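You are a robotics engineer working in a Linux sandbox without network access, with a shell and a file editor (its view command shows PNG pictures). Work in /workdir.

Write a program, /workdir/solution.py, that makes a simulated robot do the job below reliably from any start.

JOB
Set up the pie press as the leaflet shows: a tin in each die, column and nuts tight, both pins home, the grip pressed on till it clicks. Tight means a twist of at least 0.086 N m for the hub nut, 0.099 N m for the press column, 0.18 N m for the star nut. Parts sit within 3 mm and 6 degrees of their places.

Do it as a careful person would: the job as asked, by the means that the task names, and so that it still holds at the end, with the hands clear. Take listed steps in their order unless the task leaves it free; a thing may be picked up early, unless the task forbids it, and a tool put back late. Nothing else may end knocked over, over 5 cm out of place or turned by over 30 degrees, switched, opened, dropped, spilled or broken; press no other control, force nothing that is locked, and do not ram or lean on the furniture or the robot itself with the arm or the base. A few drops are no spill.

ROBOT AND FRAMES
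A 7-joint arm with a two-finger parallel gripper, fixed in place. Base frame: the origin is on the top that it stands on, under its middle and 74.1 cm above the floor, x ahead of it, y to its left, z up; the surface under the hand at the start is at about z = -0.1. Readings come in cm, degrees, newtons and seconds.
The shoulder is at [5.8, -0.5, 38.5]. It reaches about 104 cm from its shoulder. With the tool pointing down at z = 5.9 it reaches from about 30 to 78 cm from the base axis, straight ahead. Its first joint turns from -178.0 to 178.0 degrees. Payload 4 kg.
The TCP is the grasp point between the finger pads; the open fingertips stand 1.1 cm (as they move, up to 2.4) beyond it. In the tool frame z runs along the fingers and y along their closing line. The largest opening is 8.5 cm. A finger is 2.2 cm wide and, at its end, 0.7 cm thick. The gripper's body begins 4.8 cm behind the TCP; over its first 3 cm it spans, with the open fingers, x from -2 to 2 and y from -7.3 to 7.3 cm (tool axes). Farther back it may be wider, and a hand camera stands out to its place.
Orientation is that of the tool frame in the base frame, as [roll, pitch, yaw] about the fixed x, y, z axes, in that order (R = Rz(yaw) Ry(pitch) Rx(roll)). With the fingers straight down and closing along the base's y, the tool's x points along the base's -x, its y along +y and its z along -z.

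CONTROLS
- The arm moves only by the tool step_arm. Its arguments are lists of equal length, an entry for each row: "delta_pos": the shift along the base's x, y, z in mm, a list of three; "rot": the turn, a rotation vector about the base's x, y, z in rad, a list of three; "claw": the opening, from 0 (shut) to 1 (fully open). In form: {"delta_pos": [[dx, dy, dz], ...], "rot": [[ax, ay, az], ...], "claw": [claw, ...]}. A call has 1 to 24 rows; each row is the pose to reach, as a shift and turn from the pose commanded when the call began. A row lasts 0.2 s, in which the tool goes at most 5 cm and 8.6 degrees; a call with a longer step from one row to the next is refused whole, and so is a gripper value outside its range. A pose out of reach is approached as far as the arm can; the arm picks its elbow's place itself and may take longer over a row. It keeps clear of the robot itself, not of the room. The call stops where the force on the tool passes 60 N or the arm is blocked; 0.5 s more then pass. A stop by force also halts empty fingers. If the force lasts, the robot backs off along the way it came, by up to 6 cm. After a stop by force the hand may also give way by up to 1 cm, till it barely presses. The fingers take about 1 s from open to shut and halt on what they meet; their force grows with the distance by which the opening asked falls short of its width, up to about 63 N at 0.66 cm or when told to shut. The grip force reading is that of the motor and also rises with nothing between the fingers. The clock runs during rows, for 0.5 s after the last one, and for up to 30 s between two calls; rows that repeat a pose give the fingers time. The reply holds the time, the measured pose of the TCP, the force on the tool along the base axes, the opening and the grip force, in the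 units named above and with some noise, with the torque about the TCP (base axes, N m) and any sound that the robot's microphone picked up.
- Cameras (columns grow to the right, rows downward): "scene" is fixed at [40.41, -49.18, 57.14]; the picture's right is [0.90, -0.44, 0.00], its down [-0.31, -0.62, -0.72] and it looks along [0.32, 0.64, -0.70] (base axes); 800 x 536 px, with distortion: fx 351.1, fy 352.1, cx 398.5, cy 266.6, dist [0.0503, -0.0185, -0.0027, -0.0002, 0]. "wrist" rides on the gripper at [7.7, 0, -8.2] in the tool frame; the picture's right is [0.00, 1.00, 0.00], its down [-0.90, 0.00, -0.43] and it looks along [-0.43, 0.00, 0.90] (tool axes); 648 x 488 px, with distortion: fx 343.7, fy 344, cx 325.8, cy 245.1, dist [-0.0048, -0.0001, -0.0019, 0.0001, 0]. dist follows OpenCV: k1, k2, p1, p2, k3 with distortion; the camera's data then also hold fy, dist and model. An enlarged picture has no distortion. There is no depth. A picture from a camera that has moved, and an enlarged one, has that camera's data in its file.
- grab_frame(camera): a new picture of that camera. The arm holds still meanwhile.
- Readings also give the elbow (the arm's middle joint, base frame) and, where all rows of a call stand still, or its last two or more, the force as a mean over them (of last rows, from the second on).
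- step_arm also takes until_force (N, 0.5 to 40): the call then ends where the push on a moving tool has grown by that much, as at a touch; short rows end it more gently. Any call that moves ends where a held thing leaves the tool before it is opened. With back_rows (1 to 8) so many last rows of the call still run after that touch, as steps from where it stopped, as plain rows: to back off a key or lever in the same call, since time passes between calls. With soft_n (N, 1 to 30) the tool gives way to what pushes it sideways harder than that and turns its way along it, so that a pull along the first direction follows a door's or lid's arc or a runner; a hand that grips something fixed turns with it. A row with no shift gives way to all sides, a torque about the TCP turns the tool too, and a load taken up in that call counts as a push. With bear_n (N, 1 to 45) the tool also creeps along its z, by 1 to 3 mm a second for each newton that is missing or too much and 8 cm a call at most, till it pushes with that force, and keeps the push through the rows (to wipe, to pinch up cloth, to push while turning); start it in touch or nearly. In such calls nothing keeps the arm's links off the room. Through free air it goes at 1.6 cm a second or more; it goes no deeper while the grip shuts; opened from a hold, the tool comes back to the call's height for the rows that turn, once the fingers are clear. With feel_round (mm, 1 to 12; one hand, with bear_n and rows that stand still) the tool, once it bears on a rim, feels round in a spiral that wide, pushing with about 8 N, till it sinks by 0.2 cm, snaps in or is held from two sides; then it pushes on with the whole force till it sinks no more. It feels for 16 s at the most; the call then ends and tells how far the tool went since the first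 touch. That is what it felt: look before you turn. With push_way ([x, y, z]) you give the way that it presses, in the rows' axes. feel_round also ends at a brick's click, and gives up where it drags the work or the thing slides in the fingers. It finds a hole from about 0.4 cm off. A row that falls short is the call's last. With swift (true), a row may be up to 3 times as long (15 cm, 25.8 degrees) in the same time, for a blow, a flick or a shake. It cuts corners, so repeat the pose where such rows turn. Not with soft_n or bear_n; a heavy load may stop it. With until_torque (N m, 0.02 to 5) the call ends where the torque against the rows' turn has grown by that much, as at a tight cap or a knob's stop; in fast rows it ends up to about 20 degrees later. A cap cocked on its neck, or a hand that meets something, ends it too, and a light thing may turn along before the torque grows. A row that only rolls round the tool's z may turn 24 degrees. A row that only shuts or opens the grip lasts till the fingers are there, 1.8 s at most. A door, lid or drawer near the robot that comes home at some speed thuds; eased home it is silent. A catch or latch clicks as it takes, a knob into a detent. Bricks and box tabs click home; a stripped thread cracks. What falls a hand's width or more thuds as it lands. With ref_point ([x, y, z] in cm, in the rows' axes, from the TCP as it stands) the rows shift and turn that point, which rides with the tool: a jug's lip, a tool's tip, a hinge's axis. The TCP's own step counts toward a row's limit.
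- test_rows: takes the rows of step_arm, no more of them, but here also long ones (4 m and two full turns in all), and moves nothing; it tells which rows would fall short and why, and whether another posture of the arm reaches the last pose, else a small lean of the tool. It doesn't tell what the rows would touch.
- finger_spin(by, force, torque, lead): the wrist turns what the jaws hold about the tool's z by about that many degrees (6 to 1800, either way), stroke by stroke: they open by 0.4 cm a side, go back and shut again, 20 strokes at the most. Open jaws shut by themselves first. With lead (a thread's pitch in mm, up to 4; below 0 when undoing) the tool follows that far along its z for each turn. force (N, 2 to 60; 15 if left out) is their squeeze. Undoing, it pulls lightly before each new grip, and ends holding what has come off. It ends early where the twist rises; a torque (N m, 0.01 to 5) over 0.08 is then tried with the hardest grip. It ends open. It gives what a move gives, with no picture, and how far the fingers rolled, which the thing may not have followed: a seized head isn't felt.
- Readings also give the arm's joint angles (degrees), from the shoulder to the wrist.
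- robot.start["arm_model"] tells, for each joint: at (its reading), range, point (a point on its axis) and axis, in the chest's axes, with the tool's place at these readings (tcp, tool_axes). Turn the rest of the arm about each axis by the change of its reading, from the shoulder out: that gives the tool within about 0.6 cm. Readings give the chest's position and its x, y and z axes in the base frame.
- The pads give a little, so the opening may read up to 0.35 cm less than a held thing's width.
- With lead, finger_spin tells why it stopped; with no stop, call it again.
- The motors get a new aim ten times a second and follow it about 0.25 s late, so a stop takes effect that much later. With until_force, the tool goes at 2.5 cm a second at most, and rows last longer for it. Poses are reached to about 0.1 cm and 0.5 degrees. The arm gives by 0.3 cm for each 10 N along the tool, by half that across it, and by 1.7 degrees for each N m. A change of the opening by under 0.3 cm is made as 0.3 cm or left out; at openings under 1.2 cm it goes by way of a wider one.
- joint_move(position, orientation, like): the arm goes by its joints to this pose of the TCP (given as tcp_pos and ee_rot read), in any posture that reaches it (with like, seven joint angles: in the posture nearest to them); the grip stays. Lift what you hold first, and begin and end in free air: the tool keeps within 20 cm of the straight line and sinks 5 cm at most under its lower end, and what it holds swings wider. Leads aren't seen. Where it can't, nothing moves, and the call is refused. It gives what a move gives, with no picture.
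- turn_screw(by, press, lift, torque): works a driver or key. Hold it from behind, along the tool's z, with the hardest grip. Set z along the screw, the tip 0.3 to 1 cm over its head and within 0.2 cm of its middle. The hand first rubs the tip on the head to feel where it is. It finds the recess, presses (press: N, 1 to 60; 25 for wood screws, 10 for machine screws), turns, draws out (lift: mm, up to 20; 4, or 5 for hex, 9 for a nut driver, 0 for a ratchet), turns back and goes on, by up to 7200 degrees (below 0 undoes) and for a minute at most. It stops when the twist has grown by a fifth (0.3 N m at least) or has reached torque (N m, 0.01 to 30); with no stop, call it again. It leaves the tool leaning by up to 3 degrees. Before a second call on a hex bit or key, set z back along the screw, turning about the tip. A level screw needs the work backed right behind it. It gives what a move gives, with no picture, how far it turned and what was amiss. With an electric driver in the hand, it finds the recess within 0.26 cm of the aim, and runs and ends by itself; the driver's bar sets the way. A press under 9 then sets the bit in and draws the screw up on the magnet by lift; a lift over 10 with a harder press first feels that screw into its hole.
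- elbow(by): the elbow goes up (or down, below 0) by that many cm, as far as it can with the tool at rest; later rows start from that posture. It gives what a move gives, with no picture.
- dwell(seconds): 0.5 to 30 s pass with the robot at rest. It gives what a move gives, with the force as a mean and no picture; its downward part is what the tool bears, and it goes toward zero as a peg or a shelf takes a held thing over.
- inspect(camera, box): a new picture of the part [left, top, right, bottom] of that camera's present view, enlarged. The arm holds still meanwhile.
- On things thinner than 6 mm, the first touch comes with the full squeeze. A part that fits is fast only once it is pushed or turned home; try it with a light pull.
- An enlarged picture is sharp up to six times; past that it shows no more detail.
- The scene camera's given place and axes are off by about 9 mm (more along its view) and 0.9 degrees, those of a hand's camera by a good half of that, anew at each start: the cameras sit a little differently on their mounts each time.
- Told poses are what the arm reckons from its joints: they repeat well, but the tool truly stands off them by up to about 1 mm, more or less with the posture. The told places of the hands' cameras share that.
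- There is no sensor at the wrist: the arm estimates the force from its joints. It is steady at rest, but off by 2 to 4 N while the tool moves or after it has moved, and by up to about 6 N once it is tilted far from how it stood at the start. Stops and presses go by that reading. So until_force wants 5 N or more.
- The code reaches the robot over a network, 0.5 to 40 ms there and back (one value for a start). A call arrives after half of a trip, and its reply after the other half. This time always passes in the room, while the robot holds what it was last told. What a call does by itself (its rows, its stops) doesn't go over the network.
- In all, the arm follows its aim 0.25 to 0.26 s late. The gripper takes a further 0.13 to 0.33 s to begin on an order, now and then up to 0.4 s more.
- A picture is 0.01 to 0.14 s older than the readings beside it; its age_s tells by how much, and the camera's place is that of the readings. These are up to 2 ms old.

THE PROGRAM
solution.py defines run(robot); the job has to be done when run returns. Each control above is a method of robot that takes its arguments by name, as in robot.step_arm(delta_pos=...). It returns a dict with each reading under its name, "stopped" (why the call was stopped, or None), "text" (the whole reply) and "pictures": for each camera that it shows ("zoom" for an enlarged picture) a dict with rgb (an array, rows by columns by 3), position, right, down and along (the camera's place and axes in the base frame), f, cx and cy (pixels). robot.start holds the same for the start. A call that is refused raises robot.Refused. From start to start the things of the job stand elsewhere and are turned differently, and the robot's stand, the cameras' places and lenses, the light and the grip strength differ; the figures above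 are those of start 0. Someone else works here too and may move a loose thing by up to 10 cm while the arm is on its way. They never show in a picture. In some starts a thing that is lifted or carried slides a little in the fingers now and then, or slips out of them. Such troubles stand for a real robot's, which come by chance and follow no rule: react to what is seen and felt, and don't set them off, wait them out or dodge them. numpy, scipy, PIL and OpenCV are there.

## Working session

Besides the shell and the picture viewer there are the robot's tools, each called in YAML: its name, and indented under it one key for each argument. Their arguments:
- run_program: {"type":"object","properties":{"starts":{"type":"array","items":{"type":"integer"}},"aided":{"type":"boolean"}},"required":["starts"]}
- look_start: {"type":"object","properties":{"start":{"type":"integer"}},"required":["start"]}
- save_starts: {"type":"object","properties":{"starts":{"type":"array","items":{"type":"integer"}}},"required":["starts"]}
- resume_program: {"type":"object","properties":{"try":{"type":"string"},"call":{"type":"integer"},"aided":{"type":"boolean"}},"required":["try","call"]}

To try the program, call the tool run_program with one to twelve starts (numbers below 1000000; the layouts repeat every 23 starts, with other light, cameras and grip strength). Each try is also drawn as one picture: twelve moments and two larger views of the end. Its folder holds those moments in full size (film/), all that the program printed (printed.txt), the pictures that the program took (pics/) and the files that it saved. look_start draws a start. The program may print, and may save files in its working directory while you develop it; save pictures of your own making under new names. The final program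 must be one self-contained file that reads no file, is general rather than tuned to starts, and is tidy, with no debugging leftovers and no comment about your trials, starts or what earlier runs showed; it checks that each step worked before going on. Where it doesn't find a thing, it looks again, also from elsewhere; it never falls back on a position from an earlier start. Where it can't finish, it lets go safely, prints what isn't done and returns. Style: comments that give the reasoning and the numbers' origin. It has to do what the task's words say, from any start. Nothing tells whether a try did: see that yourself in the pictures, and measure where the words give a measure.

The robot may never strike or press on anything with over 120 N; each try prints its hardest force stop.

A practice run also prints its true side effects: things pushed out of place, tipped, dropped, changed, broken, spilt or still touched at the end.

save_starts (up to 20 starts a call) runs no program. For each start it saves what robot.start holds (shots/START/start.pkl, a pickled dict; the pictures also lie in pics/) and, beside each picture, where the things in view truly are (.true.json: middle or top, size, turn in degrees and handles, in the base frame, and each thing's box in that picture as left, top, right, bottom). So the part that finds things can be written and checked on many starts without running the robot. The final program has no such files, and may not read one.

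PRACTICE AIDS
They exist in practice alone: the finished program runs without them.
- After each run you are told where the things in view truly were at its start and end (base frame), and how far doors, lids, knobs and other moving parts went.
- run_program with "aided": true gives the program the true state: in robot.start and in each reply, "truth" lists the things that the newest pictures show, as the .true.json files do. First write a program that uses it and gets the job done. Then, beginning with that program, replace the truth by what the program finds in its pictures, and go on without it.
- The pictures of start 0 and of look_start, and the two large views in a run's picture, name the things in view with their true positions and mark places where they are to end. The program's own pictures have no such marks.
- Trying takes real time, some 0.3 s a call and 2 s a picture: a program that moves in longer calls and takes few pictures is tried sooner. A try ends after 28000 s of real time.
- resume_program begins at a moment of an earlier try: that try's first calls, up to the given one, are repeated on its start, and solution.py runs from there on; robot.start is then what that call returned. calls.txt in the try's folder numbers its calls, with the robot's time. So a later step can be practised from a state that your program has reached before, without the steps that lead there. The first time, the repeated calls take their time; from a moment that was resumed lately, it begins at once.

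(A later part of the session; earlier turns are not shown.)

run_program:
  starts: [124,125,126,127,128,129,130,131,132,133,134,135]
  aided: true

```text
start 124: the program ran to its end; ended at 1383 s after 544 calls; force stops 0; side effects: none; picture: runs/027_start124/film.png
truly, at the start (base frame, cm): thrust washer middle [71.6, -15.8, 2.3], turned 138.0 degrees; turntable middle [82.1, -27.3, 3.9], turned 138.0 degrees; index pin middle [60.0, 16.9, 3.7], turned 138.0 degrees; pie die middle [99.0, -18.3, 2.7], turned 138.0 degrees; pie tin middle [41.3, 34.3, 2.5], turned 138.0 degrees; pie die middle [92.3, -12.2, 2.7], turned 138.0 degrees; pie tin middle [48.0, 28.3, 2.5], turned 138.0 degrees; pie die middle [85.6, -6.2, 2.7], turned 138.0 degrees; pie tin middle [54.7, 22.2, 2.5], turned 138.0 degrees; pie die middle [76.6, -8.8, 2.7], turned 138.0 degrees; pie tin middle [35.7, 28.0, 2.5], turned 138.0 degrees; column sleeve middle [36.5, 5.7, 4.5], turned 138.0 degrees; press punch middle [30.0, 21.6, 6.2], turned 138.0 degrees; press head middle [33.3, 13.3, 4.6], turned 138.0 degrees; press lever middle [49.4, 8.1, 2.9], turned 138.0 degrees; pivot pin middle [43.5, 22.2, 3.0], turned 28.0 degrees
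truly, at the end (base frame, cm): turntable middle [61.6, -1.5, 5.2], turned 139.0 degrees; index pin middle [61.2, 5.5, 4.2], turned 138.0 degrees; pie die middle [57.6, 2.0, 4.9], turned 140.0 degrees; pie tin middle [65.2, 2.6, 5.9], turned 107.0 degrees; pie die middle [65.3, 2.5, 5.0], turned 80.0 degrees; pie tin middle [65.7, -5.1, 5.9], turned 89.0 degrees; pie die middle [65.8, -5.1, 4.9], turned 98.0 degrees; pie tin middle [58.0, -5.5, 5.8], turned 99.0 degrees; pie die middle [58.1, -5.6, 4.9], turned 76.0 degrees; pie tin middle [57.6, 2.0, 5.9], turned 79.0 degrees; column sleeve middle [53.8, -10.3, 7.1], turned 119.0 degrees; press punch middle [58.1, -5.6, 9.7], turned 100.0 degrees; press head middle [55.8, -8.0, 13.3], turned 138.0 degrees; press lever middle [58.2, -5.3, 15.3], turned 139.0 degrees; pivot pin middle [55.6, -7.5, 15.3], turned -123.0 degrees; hub nut middle [61.7, -1.5, 8.0], turned 158.0 degrees
The pie press is set up.

start 125: the program ran to its end; ended at 1355 s after 531 calls; force stops 0; side effects: none; picture: runs/027_start125/film.png
truly, at the start (base frame, cm): thrust washer middle [71.3, -23.5, 2.2], turned 131.0 degrees; turntable middle [80.4, -36.1, 3.8], turned 131.0 degrees; index pin middle [63.7, 10.4, 3.6], turned 131.0 degrees; pie die middle [98.2, -29.2, 2.6], turned 131.0 degrees; pie tin middle [47.3, 29.9, 2.4], turned 131.0 degrees; pie die middle [92.3, -22.4, 2.6], turned 131.0 degrees; pie tin middle [53.2, 23.1, 2.4], turned 131.0 degrees; pie die middle [86.4, -15.6, 2.6], turned 131.0 degrees; pie tin middle [59.1, 16.3, 2.4], turned 131.0 degrees; pie die middle [77.1, -17.1, 2.6], turned 131.0 degrees; pie tin middle [40.9, 24.3, 2.4], turned 131.0 degrees; column sleeve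 middle [39.0, 2.1, 4.4], turned 131.0 degrees; press punch middle [34.5, 18.7, 6.1], turned 131.0 degrees; press head middle [36.7, 10.1, 4.5], turned 131.0 degrees; press lever middle [52.1, 3.0, 2.8], turned 131.0 degrees; pivot pin middle [48.0, 17.7, 2.9], turned 21.0 degrees
truly, at the end (base frame, cm): turntable middle [63.1, -8.0, 5.1], turned 130.0 degrees; index pin middle [63.6, -1.0, 4.1], turned 131.0 degrees; pie die middle [59.7, -3.9, 4.8], turned 131.0 degrees; pie tin middle [67.1, -4.5, 5.9], turned 103.0 degrees; pie die middle [67.3, -4.5, 4.9], turned 70.0 degrees; pie tin middle [66.6, -12.1, 5.8], turned 78.0 degrees; pie die middle [66.7, -12.2, 4.8], turned 90.0 degrees; pie tin middle [59.0, -11.6, 5.7], turned 93.0 degrees; pie die middle [59.0, -11.5, 4.7], turned 50.0 degrees; pie tin middle [59.6, -3.9, 5.8], turned 72.0 degrees; column sleeve middle [54.2, -15.8, 7.0], turned 120.0 degrees; press punch middle [59.0, -11.6, 9.6], turned 91.0 degrees; press head middle [56.5, -13.8, 13.2], turned 131.0 degrees; press lever middle [59.3, -11.4, 15.1], turned 131.0 degrees; pivot pin middle [56.4, -13.3, 15.3], turned -139.0 degrees; hub nut middle [63.1, -8.0, 7.9], turned 143.0 degrees
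The pie press is set up.

start 126: the program ran to its end; ended at 1992 s after 708 calls; force stops 2, the hardest at 103 N; side effects: none; picture: runs/027_start126/film.png
truly, at the start (base frame, cm): thrust washer middle [70.8, -26.9, 2.4], turned 129.0 degrees; turntable middle [79.3, -39.9, 4.0], turned 129.0 degrees; index pin middle [64.7, 7.2, 3.7], turned 129.0 degrees; pie die middle [97.4, -33.8, 2.8], turned 129.0 degrees; pie tin middle [49.2, 27.5, 2.5], turned 129.0 degrees; pie die middle [91.8, -26.8, 2.8], turned 129.0 degrees; pie tin middle [54.8, 20.4, 2.5], turned 129.0 degrees; pie die middle [86.2, -19.7, 2.8], turned 129.0 degrees; pie tin middle [60.4, 13.4, 2.5], turned 129.0 degrees; pie die middle [76.8, -20.8, 2.8], turned 129.0 degrees; pie tin middle [42.5, 22.2, 2.5], turned 129.0 degrees; column sleeve middle [39.7, 0.1, 4.5], turned 129.0 degrees; press punch middle [35.9, 16.9, 6.3], turned 129.0 degrees; press head middle [37.8, 8.2, 4.6], turned 129.0 degrees; press lever middle [52.8, 0.3, 2.9], turned 129.0 degrees; pivot pin middle [49.4, 15.2, 3.0], turned 19.0 degrees
truly, at the end (base frame, cm): turntable middle [63.3, -11.1, 5.3], turned 130.0 degrees; index pin middle [64.1, -4.2, 4.2], turned 130.0 degrees; pie die middle [59.9, -7.0, 5.0], turned 128.0 degrees; pie tin middle [67.5, -7.5, 6.0], turned 102.0 degrees; pie die middle [67.5, -7.7, 5.0], turned 68.0 degrees; pie tin middle [66.8, -15.3, 5.9], turned 80.0 degrees; pie die middle [66.8, -15.3, 5.0], turned -117.0 degrees; pie tin middle [59.2, -14.7, 5.9], turned 91.0 degrees; pie die middle [59.2, -14.6, 4.9], turned 59.0 degrees; pie tin middle [59.8, -7.0, 5.9], turned 72.0 degrees; column sleeve middle [54.1, -18.5, 7.1], turned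 126.0 degrees; press punch middle [59.2, -14.5, 9.8], turned 90.0 degrees; press head middle [56.5, -16.6, 13.4], turned 128.0 degrees; press lever middle [59.4, -14.4, 15.3], turned 127.0 degrees; pivot pin middle [56.4, -16.1, 15.4], turned -142.0 degrees; hub nut middle [63.3, -11.1, 8.0], turned 140.0 degrees
Setback at the sleeve: the sleeve is not in the fingers.
Setback at the pivot pin: the lever is out of its place.
The pie press is set up.

start 127: the program ran to its end; ended at 1429 s after 549 calls; force stops 0; side effects: none; picture: runs/027_start127/film.png
truly, at the start (base frame, cm): thrust washer middle [72.9, -22.3, 2.2], turned 133.0 degrees; turntable middle [82.3, -34.7, 3.8], turned 133.0 degrees; index pin middle [64.5, 11.3, 3.5], turned 133.0 degrees; pie die middle [99.9, -27.3, 2.6], turned 133.0 degrees; pie tin middle [47.6, 30.5, 2.3], turned 133.0 degrees; pie die middle [93.9, -20.7, 2.6], turned 133.0 degrees; pie tin middle [53.7, 23.8, 2.3], turned 133.0 degrees; pie die middle [87.8, -14.1, 2.6], turned 133.0 degrees; pie tin middle [59.8, 17.2, 2.3], turned 133.0 degrees; pie die middle [78.5, -15.8, 2.6], turned 133.0 degrees; pie tin middle [41.3, 24.7, 2.3], turned 133.0 degrees; column sleeve middle [40.0, 2.5, 4.3], turned 133.0 degrees; press punch middle [35.1, 19.0, 6.0], turned 133.0 degrees; press head middle [37.6, 10.4, 4.4], turned 133.0 degrees; press lever middle [53.1, 3.7, 2.7], turned 133.0 degrees; pivot pin middle [48.6, 18.2, 2.8], turned 23.0 degrees
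truly, at the end (base frame, cm): turntable middle [64.4, -7.1, 5.1], turned 132.0 degrees; index pin middle [64.7, -0.1, 4.1], turned 132.0 degrees; pie die middle [60.8, -3.1, 4.8], turned 131.0 degrees; pie tin middle [68.3, -3.5, 5.8], turned 104.0 degrees; pie die middle [68.5, -3.5, 4.9], turned 62.0 degrees; pie tin middle [67.9, -11.0, 5.7], turned 77.0 degrees; pie die middle [67.9, -11.1, 4.8], turned -138.0 degrees; pie tin middle [60.3, -10.7, 5.6], turned 91.0 degrees; pie die middle [60.3, -10.6, 4.7], turned 42.0 degrees; pie tin middle [60.8, -3.1, 5.7], turned 75.0 degrees; column sleeve middle [55.7, -15.0, 6.9], turned 115.0 degrees; press punch middle [60.4, -10.8, 9.5], turned 92.0 degrees; press head middle [57.9, -13.0, 13.3], turned 132.0 degrees; press lever middle [60.7, -10.6, 15.1], turned 132.0 degrees; pivot pin middle [57.8, -12.6, 15.4], turned -137.0 degrees; hub nut middle [64.4, -7.1, 7.8], turned 151.0 degrees
The pie press is set up.

start 128: the program ran to its end; ended at 2698 s after 1033 calls; force stops 2, the hardest at 129 N; side effects: pressed on wall back with the arm or base; picture: runs/027_start128/film.png
truly, at the start (base frame, cm): thrust washer middle [72.1, -21.2, 1.5], turned 134.0 degrees; turntable middle [81.8, -33.4, 3.1], turned 134.0 degrees; index pin middle [62.7, 12.2, 2.9], turned 134.0 degrees; pie die middle [99.3, -25.5, 1.9], turned 134.0 degrees; pie tin middle [45.3, 30.8, 1.7], turned 134.0 degrees; pie die middle [93.0, -19.0, 1.9], turned 134.0 degrees; pie tin middle [51.6, 24.4, 1.7], turned 134.0 degrees; pie die middle [86.7, -12.6, 1.9], turned 134.0 degrees; pie tin middle [57.8, 17.9, 1.7], turned 134.0 degrees; pie die middle [77.5, -14.6, 1.9], turned 134.0 degrees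; pie tin middle [39.2, 24.9, 1.7], turned 134.0 degrees; column sleeve middle [38.5, 2.6, 3.7], turned 134.0 degrees; press punch middle [33.1, 19.0, 5.4], turned 134.0 degrees; press head middle [35.8, 10.5, 3.8], turned 134.0 degrees; press lever middle [51.6, 4.2, 2.1], turned 134.0 degrees; pivot pin middle [46.7, 18.6, 2.2], turned 24.0 degrees
truly, at the end (base frame, cm): turntable middle [63.1, -6.2, 4.4], turned 134.0 degrees; index pin middle [63.2, 0.7, 3.4], turned 135.0 degrees; pie die middle [59.4, -2.4, 4.1], turned 135.0 degrees; pie tin middle [67.0, -2.5, 5.1], turned 106.0 degrees; pie die middle [67.1, -2.5, 4.2], turned 74.0 degrees; pie tin middle [67.0, -10.1, 5.1], turned 83.0 degrees; pie die middle [67.0, -10.1, 4.1], turned 96.0 degrees; pie tin middle [59.3, -10.1, 5.0], turned 94.0 degrees; pie die middle [59.3, -9.9, 4.1], turned 67.0 degrees; pie tin middle [59.3, -2.5, 5.1], turned 76.0 degrees; column sleeve middle [54.7, -14.5, 6.3], turned -71.0 degrees; press punch middle [59.4, -10.0, 8.9], turned 94.0 degrees; press head middle [56.9, -12.3, 12.5], turned 134.0 degrees; press lever middle [59.6, -9.9, 14.5], turned 133.0 degrees; pivot pin middle [56.8, -11.9, 14.6], turned -136.0 degrees; hub nut middle [63.2, -6.2, 7.2], turned -152.0 degrees
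Setback at the sleeve: the sleeve is not in the fingers.
Setback at the sleeve: the sleeve does not go in.
Setback at the hub nut: the hub nut is not in the fingers.
The pie press is set up.

start 129: the program ran to its end; ended at 1379 s after 542 calls; force stops 0; side effects: none; picture: runs/027_start129/film.png
truly, at the start (base frame, cm): thrust washer middle [70.0, -21.3, 2.1], turned 133.0 degrees; turntable middle [79.5, -33.6, 3.7], turned 133.0 degrees; index pin middle [61.3, 12.3, 3.5], turned 133.0 degrees; pie die middle [97.1, -26.1, 2.5], turned 133.0 degrees; pie tin middle [44.3, 31.3, 2.3], turned 133.0 degrees; pie die middle [91.0, -19.6, 2.5], turned 133.0 degrees; pie tin middle [50.4, 24.7, 2.3], turned 133.0 degrees; pie die middle [84.8, -13.0, 2.5], turned 133.0 degrees; pie tin middle [56.6, 18.1, 2.3], turned 133.0 degrees; pie die middle [75.6, -14.8, 2.5], turned 133.0 degrees; pie tin middle [38.1, 25.5, 2.3], turned 133.0 degrees; column sleeve middle [36.9, 3.2, 4.2], turned 133.0 degrees; press punch middle [31.8, 19.7, 6.0], turned 133.0 degrees; press head middle [34.4, 11.1, 4.4], turned 133.0 degrees; press lever middle [50.0, 4.5, 2.7], turned 133.0 degrees; pivot pin middle [45.4, 19.1, 2.8], turned 23.0 degrees
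truly, at the end (base frame, cm): turntable middle [61.4, -6.1, 5.0], turned 133.0 degrees; index pin middle [61.6, 0.9, 4.0], turned 134.0 degrees; pie die middle [57.6, -2.2, 4.7], turned 133.0 degrees; pie tin middle [65.2, -2.3, 5.7], turned 101.0 degrees; pie die middle [65.3, -2.4, 4.8], turned 64.0 degrees; pie tin middle [65.1, -10.0, 5.7], turned 81.0 degrees; pie die middle [65.0, -10.1, 4.7], turned 93.0 degrees; pie tin middle [57.4, -9.9, 5.5], turned 95.0 degrees; pie die middle [57.5, -9.8, 4.6], turned 83.0 degrees; pie tin middle [57.6, -2.2, 5.6], turned 75.0 degrees; column sleeve middle [52.8, -14.2, 6.9], turned 114.0 degrees; press punch middle [57.4, -9.8, 9.5], turned 93.0 degrees; press head middle [55.0, -12.1, 13.1], turned 133.0 degrees; press lever middle [57.7, -9.7, 15.0], turned 131.0 degrees; pivot pin middle [54.8, -11.6, 15.1], turned -138.0 degrees; hub nut middle [61.4, -6.1, 7.7], turned 154.0 degrees
The pie press is set up.

start 130: the program ran to its end; ended at 1609 s after 658 calls; force stops 0; side effects: none; picture: runs/027_start130/film.png
truly, at the start (base frame, cm): thrust washer middle [72.6, -18.1, 1.9], turned 136.0 degrees; turntable middle [82.7, -29.9, 3.5], turned 136.0 degrees; index pin middle [62.2, 15.0, 3.3], turned 136.0 degrees; pie die middle [99.9, -21.5, 2.3], turned 136.0 degrees; pie tin middle [44.2, 33.1, 2.1], turned 136.0 degrees; pie die middle [93.4, -15.3, 2.3], turned 136.0 degrees; pie tin middle [50.7, 26.9, 2.1], turned 136.0 degrees; pie die middle [86.9, -9.0, 2.3], turned 136.0 degrees; pie tin middle [57.1, 20.6, 2.1], turned 136.0 degrees; pie die middle [77.8, -11.3, 2.3], turned 136.0 degrees; pie tin middle [38.3, 27.0, 2.1], turned 136.0 degrees; column sleeve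 middle [38.3, 4.8, 4.1], turned 136.0 degrees; press punch middle [32.4, 20.9, 5.8], turned 136.0 degrees; press head middle [35.4, 12.5, 4.2], turned 136.0 degrees; press lever middle [51.3, 6.7, 2.5], turned 136.0 degrees; pivot pin middle [46.0, 21.0, 2.6], turned 26.0 degrees
truly, at the end (base frame, cm): turntable middle [63.2, -3.4, 4.8], turned 136.0 degrees; index pin middle [63.0, 3.6, 3.8], turned 137.0 degrees; pie die middle [59.3, 0.4, 4.5], turned 135.0 degrees; pie tin middle [66.9, 0.7, 5.5], turned 108.0 degrees; pie die middle [66.9, 0.5, 4.6], turned 76.0 degrees; pie tin middle [67.0, -7.2, 5.5], turned 82.0 degrees; pie die middle [67.1, -7.2, 4.5], turned 96.0 degrees; pie tin middle [59.4, -7.3, 5.4], turned 96.0 degrees; pie die middle [59.4, -7.2, 4.5], turned 67.0 degrees; pie tin middle [59.2, 0.3, 5.5], turned 76.0 degrees; column sleeve middle [54.9, -11.8, 6.7], turned 106.0 degrees; press punch middle [59.3, -7.2, 9.3], turned 97.0 degrees; press head middle [57.1, -9.6, 12.9], turned 136.0 degrees; press lever middle [59.6, -7.1, 14.9], turned 136.0 degrees; pivot pin middle [56.9, -9.2, 15.0], turned -135.0 degrees; hub nut middle [63.2, -3.3, 7.6], turned -141.0 degrees
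Setback at the sleeve: the sleeve is not in the fingers.
Setback at the hub nut: the hub nut is not in the fingers.
Setback at the lever: the lever is not in the fingers.
Setback at the star nut: the star nut is not in the fingers.
The pie press is set up.

start 131: the program ran to its end; ended at 1461 s after 576 calls; force stops 0; side effects: none; picture: runs/027_start131/film.png
truly, at the start (base frame, cm): thrust washer middle [69.8, -23.8, 1.8], turned 132.0 degrees; turntable middle [79.1, -36.3, 3.4], turned 132.0 degrees; index pin middle [61.6, 9.9, 3.1], turned 132.0 degrees; pie die middle [96.8, -29.0, 2.2], turned 132.0 degrees; pie tin middle [44.9, 29.1, 1.9], turned 132.0 degrees; pie die middle [90.8, -22.4, 2.2], turned 132.0 degrees; pie tin middle [50.9, 22.5, 1.9], turned 132.0 degrees; pie die middle [84.7, -15.7, 2.2], turned 132.0 degrees; pie tin middle [56.9, 15.8, 1.9], turned 132.0 degrees; pie die middle [75.5, -17.4, 2.2], turned 132.0 degrees; pie tin middle [38.6, 23.4, 1.9], turned 132.0 degrees; column sleeve middle [37.1, 1.2, 3.9], turned 132.0 degrees; press punch middle [32.3, 17.7, 5.7], turned 132.0 degrees; press head middle [34.7, 9.1, 4.0], turned 132.0 degrees; press lever middle [50.2, 2.3, 2.3], turned 132.0 degrees; pivot pin middle [45.8, 16.9, 2.4], turned 22.0 degrees
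truly, at the end (base frame, cm): turntable middle [61.4, -8.5, 4.7], turned 132.0 degrees; index pin middle [61.7, -1.6, 3.6], turned 133.0 degrees; pie die middle [57.8, -4.6, 4.4], turned 132.0 degrees; pie tin middle [65.4, -4.8, 5.4], turned 104.0 degrees; pie die middle [65.4, -4.9, 4.4], turned 72.0 degrees; pie tin middle [65.0, -12.5, 5.3], turned 79.0 degrees; pie die middle [65.1, -12.5, 4.4], turned 94.0 degrees; pie tin middle [57.4, -12.1, 5.3], turned 102.0 degrees; pie die middle [57.4, -12.2, 4.3], turned 46.0 degrees; pie tin middle [57.8, -4.5, 5.3], turned 74.0 degrees; column sleeve middle [52.6, -16.4, 6.5], turned 117.0 degrees; press punch middle [57.4, -12.2, 9.2], turned 92.0 degrees; press head middle [54.9, -14.4, 12.8], turned 132.0 degrees; press lever middle [57.6, -12.0, 14.7], turned 132.0 degrees; pivot pin middle [54.8, -13.9, 14.8], turned -137.0 degrees; hub nut middle [61.4, -8.5, 7.4], turned 155.0 degrees
Setback at the die 1: the die 1 is not in the fingers.
The pie press is set up.

start 132: the program ran to its end; ended at 1373 s after 542 calls; force stops 0; side effects: none; picture: runs/027_start132/film.png
truly, at the start (base frame, cm): thrust washer middle [74.3, -14.1, 1.7], turned 138.0 degrees; turntable middle [84.9, -25.5, 3.3], turned 138.0 degrees; index pin middle [62.4, 18.5, 3.1], turned 138.0 degrees; pie die middle [101.7, -16.3, 2.1], turned 138.0 degrees; pie tin middle [43.6, 35.8, 1.9], turned 138.0 degrees; pie die middle [95.0, -10.3, 2.1], turned 138.0 degrees; pie tin middle [50.4, 29.8, 1.9], turned 138.0 degrees; pie die middle [88.2, -4.4, 2.1], turned 138.0 degrees; pie tin middle [57.1, 23.8, 1.9], turned 138.0 degrees; pie die middle [79.2, -7.1, 2.1], turned 138.0 degrees; pie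 tin middle [38.0, 29.4, 1.9], turned 138.0 degrees; column sleeve middle [39.0, 7.1, 3.9], turned 138.0 degrees; press punch middle [32.4, 23.0, 5.6], turned 138.0 degrees; press head middle [35.7, 14.8, 4.0], turned 138.0 degrees; press lever middle [51.9, 9.7, 2.3], turned 138.0 degrees; pivot pin middle [45.9, 23.7, 2.4], turned 29.0 degrees
truly, at the end (base frame, cm): turntable middle [64.2, 0.2, 4.6], turned 138.0 degrees; index pin middle [63.8, 7.2, 3.6], turned 139.0 degrees; pie die middle [60.2, 3.8, 4.3], turned 136.0 degrees; pie tin middle [67.8, 4.1, 5.3], turned 111.0 degrees; pie die middle [67.8, 4.1, 4.4], turned 70.0 degrees; pie tin middle [68.2, -3.5, 5.3], turned 81.0 degrees; pie die middle [68.3, -3.5, 4.3], turned 102.0 degrees; pie tin middle [60.6, -3.9, 5.2], turned 96.0 degrees; pie die middle [60.6, -3.8, 4.3], turned 61.0 degrees; pie tin middle [60.1, 3.8, 5.3], turned 82.0 degrees; column sleeve middle [56.4, -8.7, 6.5], turned 123.0 degrees; press punch middle [60.6, -3.9, 9.1], turned 98.0 degrees; press head middle [58.4, -6.4, 12.7], turned 139.0 degrees; press lever middle [60.8, -3.7, 14.6], turned 139.0 degrees; pivot pin middle [58.2, -5.9, 14.8], turned -131.0 degrees; hub nut middle [64.2, 0.2, 7.4], turned 151.0 degrees
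The pie press is set up.

start 133: the program ran to its end; ended at 1363 s after 542 calls; force stops 0; side effects: none; picture: runs/027_start133/film.png
truly, at the start (base frame, cm): thrust washer middle [69.8, -23.3, 1.6], turned 131.0 degrees; turntable middle [78.9, -35.9, 3.2], turned 131.0 degrees; index pin middle [62.2, 10.6, 2.9], turned 131.0 degrees; pie die middle [96.8, -28.9, 2.0], turned 131.0 degrees; pie tin middle [45.7, 30.1, 1.7], turned 131.0 degrees; pie die middle [90.8, -22.2, 2.0], turned 131.0 degrees; pie tin middle [51.7, 23.3, 1.7], turned 131.0 degrees; pie die middle [84.9, -15.4, 2.0], turned 131.0 degrees; pie tin middle [57.6, 16.5, 1.7], turned 131.0 degrees; pie die middle [75.6, -16.9, 2.0], turned 131.0 degrees; pie tin middle [39.3, 24.5, 1.7], turned 131.0 degrees; column sleeve middle [37.5, 2.3, 3.7], turned 131.0 degrees; press punch middle [32.9, 18.9, 5.4], turned 131.0 degrees; press head middle [35.2, 10.2, 3.8], turned 131.0 degrees; press lever middle [50.6, 3.1, 2.1], turned 131.0 degrees; pivot pin middle [46.5, 17.8, 2.2], turned 21.0 degrees
truly, at the end (base frame, cm): turntable middle [61.6, -7.9, 4.4], turned 131.0 degrees; index pin middle [62.1, -0.9, 3.4], turned 131.0 degrees; pie die middle [58.1, -3.8, 4.1], turned 130.0 degrees; pie tin middle [65.7, -4.3, 5.1], turned 102.0 degrees; pie die middle [65.7, -4.3, 4.2], turned 71.0 degrees; pie tin middle [65.2, -11.9, 5.1], turned 82.0 degrees; pie die middle [65.2, -12.0, 4.1], turned 93.0 degrees; pie tin middle [57.7, -11.4, 5.0], turned 87.0 degrees; pie die middle [57.6, -11.4, 4.1], turned 69.0 degrees; pie tin middle [58.1, -3.8, 5.1], turned 71.0 degrees; column sleeve middle [52.7, -15.6, 6.3], turned 115.0 degrees; press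 punch middle [57.6, -11.4, 8.9], turned 91.0 degrees; press head middle [55.1, -13.6, 12.6], turned 131.0 degrees; press lever middle [57.9, -11.3, 14.5], turned 130.0 degrees; pivot pin middle [55.0, -13.2, 14.6], turned -140.0 degrees; hub nut middle [61.7, -7.8, 7.2], turned 152.0 degrees
The pie press is set up.

start 134: the program ran to its end; ended at 763 s after 255 calls; force stops 0; side effects: none; picture: runs/027_start134/film.png
truly, at the start (base frame, cm): thrust washer middle [73.6, -12.0, 1.6], turned 140.0 degrees; turntable middle [84.4, -23.2, 3.2], turned 140.0 degrees; index pin middle [61.0, 20.3, 2.9], turned 140.0 degrees; pie die middle [101.0, -13.7, 2.0], turned 140.0 degrees; pie tin middle [41.9, 37.2, 1.7], turned 140.0 degrees; pie die middle [94.2, -7.9, 2.0], turned 140.0 degrees; pie tin middle [48.8, 31.4, 1.7], turned 140.0 degrees; pie die middle [87.3, -2.0, 2.0], turned 140.0 degrees; pie tin middle [55.6, 25.6, 1.7], turned 140.0 degrees; pie die middle [78.3, -4.9, 2.0], turned 140.0 degrees; pie tin middle [36.4, 30.7, 1.7], turned 140.0 degrees; column sleeve middle [37.9, 8.5, 3.7], turned 140.0 degrees; press punch middle [30.9, 24.3, 5.4], turned 140.0 degrees; press head middle [34.4, 16.1, 3.8], turned 140.0 degrees; press lever middle [50.7, 11.3, 2.1], turned 140.0 degrees; pivot pin middle [44.5, 25.2, 2.2], turned 30.0 degrees
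truly, at the end (base frame, cm): turntable middle [63.2, 2.0, 4.4], turned 140.0 degrees; index pin middle [62.7, 9.0, 3.5], turned 140.0 degrees; pie die middle [101.0, -13.7, 2.0], turned 140.0 degrees; pie tin middle [41.9, 37.2, 1.7], turned 140.0 degrees; pie die middle [92.4, -2.9, 2.0], turned 140.0 degrees; pie tin middle [48.8, 31.4, 1.7], turned 140.0 degrees; pie die middle [67.4, -1.5, 4.1], turned 92.0 degrees; pie tin middle [55.6, 25.6, 1.7], turned 140.0 degrees; pie die middle [59.8, -2.1, 4.1], turned 68.0 degrees; pie tin middle [36.4, 30.7, 1.7], turned 140.0 degrees; column sleeve middle [55.6, -6.9, 6.3], turned 133.0 degrees; press punch middle [30.9, 24.3, 5.4], turned 140.0 degrees; press head middle [34.4, 16.1, 3.8], turned 140.0 degrees; press lever middle [50.7, 11.3, 2.1], turned 140.0 degrees; pivot pin middle [44.4, 25.2, 2.2], turned 51.0 degrees; hub nut middle [63.2, 2.0, 7.2], turned 151.0 degrees
Setback at the die 3: joint_move was refused (it found no way there; nothing moved).
Stopped: joint_move was refused (it found no way there; nothing moved). Not fitted: die 3, die 4, tin 1, tin 2, tin 3, tin 4, punch, head, lever, star nut, pivot pin, grip.

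start 135: the program ran to its end; ended at 1436 s after 565 calls; force stops 0; side effects: none; picture: runs/027_start135/film.png
truly, at the start (base frame, cm): thrust washer middle [71.9, -16.5, 1.7], turned 137.0 degrees; turntable middle [82.3, -28.1, 3.3], turned 137.0 degrees; index pin middle [60.7, 16.4, 3.1], turned 137.0 degrees; pie die middle [99.2, -19.3, 2.1], turned 137.0 degrees; pie tin middle [42.3, 34.0, 1.9], turned 137.0 degrees; pie die middle [92.6, -13.2, 2.1], turned 137.0 degrees; pie tin middle [48.9, 27.9, 1.9], turned 137.0 degrees; pie die middle [86.0, -7.0, 2.1], turned 137.0 degrees; pie tin middle [55.5, 21.8, 1.9], turned 137.0 degrees; pie die middle [76.9, -9.5, 2.1], turned 137.0 degrees; pie tin middle [36.5, 27.8, 1.9], turned 137.0 degrees; column sleeve middle [37.0, 5.5, 3.9], turned 137.0 degrees; press punch middle [30.7, 21.5, 5.6], turned 137.0 degrees; press head middle [33.9, 13.2, 4.0], turned 137.0 degrees; press lever middle [50.0, 7.8, 2.3], turned 137.0 degrees; pivot pin middle [44.3, 21.9, 2.4], turned 27.0 degrees
truly, at the end (base frame, cm): turntable middle [62.1, -2.0, 4.6], turned 138.0 degrees; index pin middle [61.8, 5.0, 3.6], turned 138.0 degrees; pie die middle [58.1, 1.5, 4.3], turned 134.0 degrees; pie tin middle [65.7, 2.0, 5.3], turned 108.0 degrees; pie die middle [65.7, 1.9, 4.4], turned 78.0 degrees; pie tin middle [66.1, -5.7, 5.3], turned 86.0 degrees; pie die middle [66.1, -5.7, 4.3], turned 99.0 degrees; pie tin middle [58.5, -6.1, 5.2], turned 95.0 degrees; pie die middle [58.5, -6.0, 4.3], turned 74.0 degrees; pie tin middle [58.2, 1.6, 5.3], turned 80.0 degrees; column sleeve middle [54.1, -10.7, 6.5], turned 112.0 degrees; press punch middle [58.5, -6.1, 9.1], turned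 97.0 degrees; press head middle [56.2, -8.4, 12.7], turned 137.0 degrees; press lever middle [58.8, -5.9, 14.7], turned 136.0 degrees; pivot pin middle [56.0, -8.0, 14.8], turned -134.0 degrees; hub nut middle [62.1, -2.0, 7.4], turned 157.0 degrees
The pie press is set up.
```

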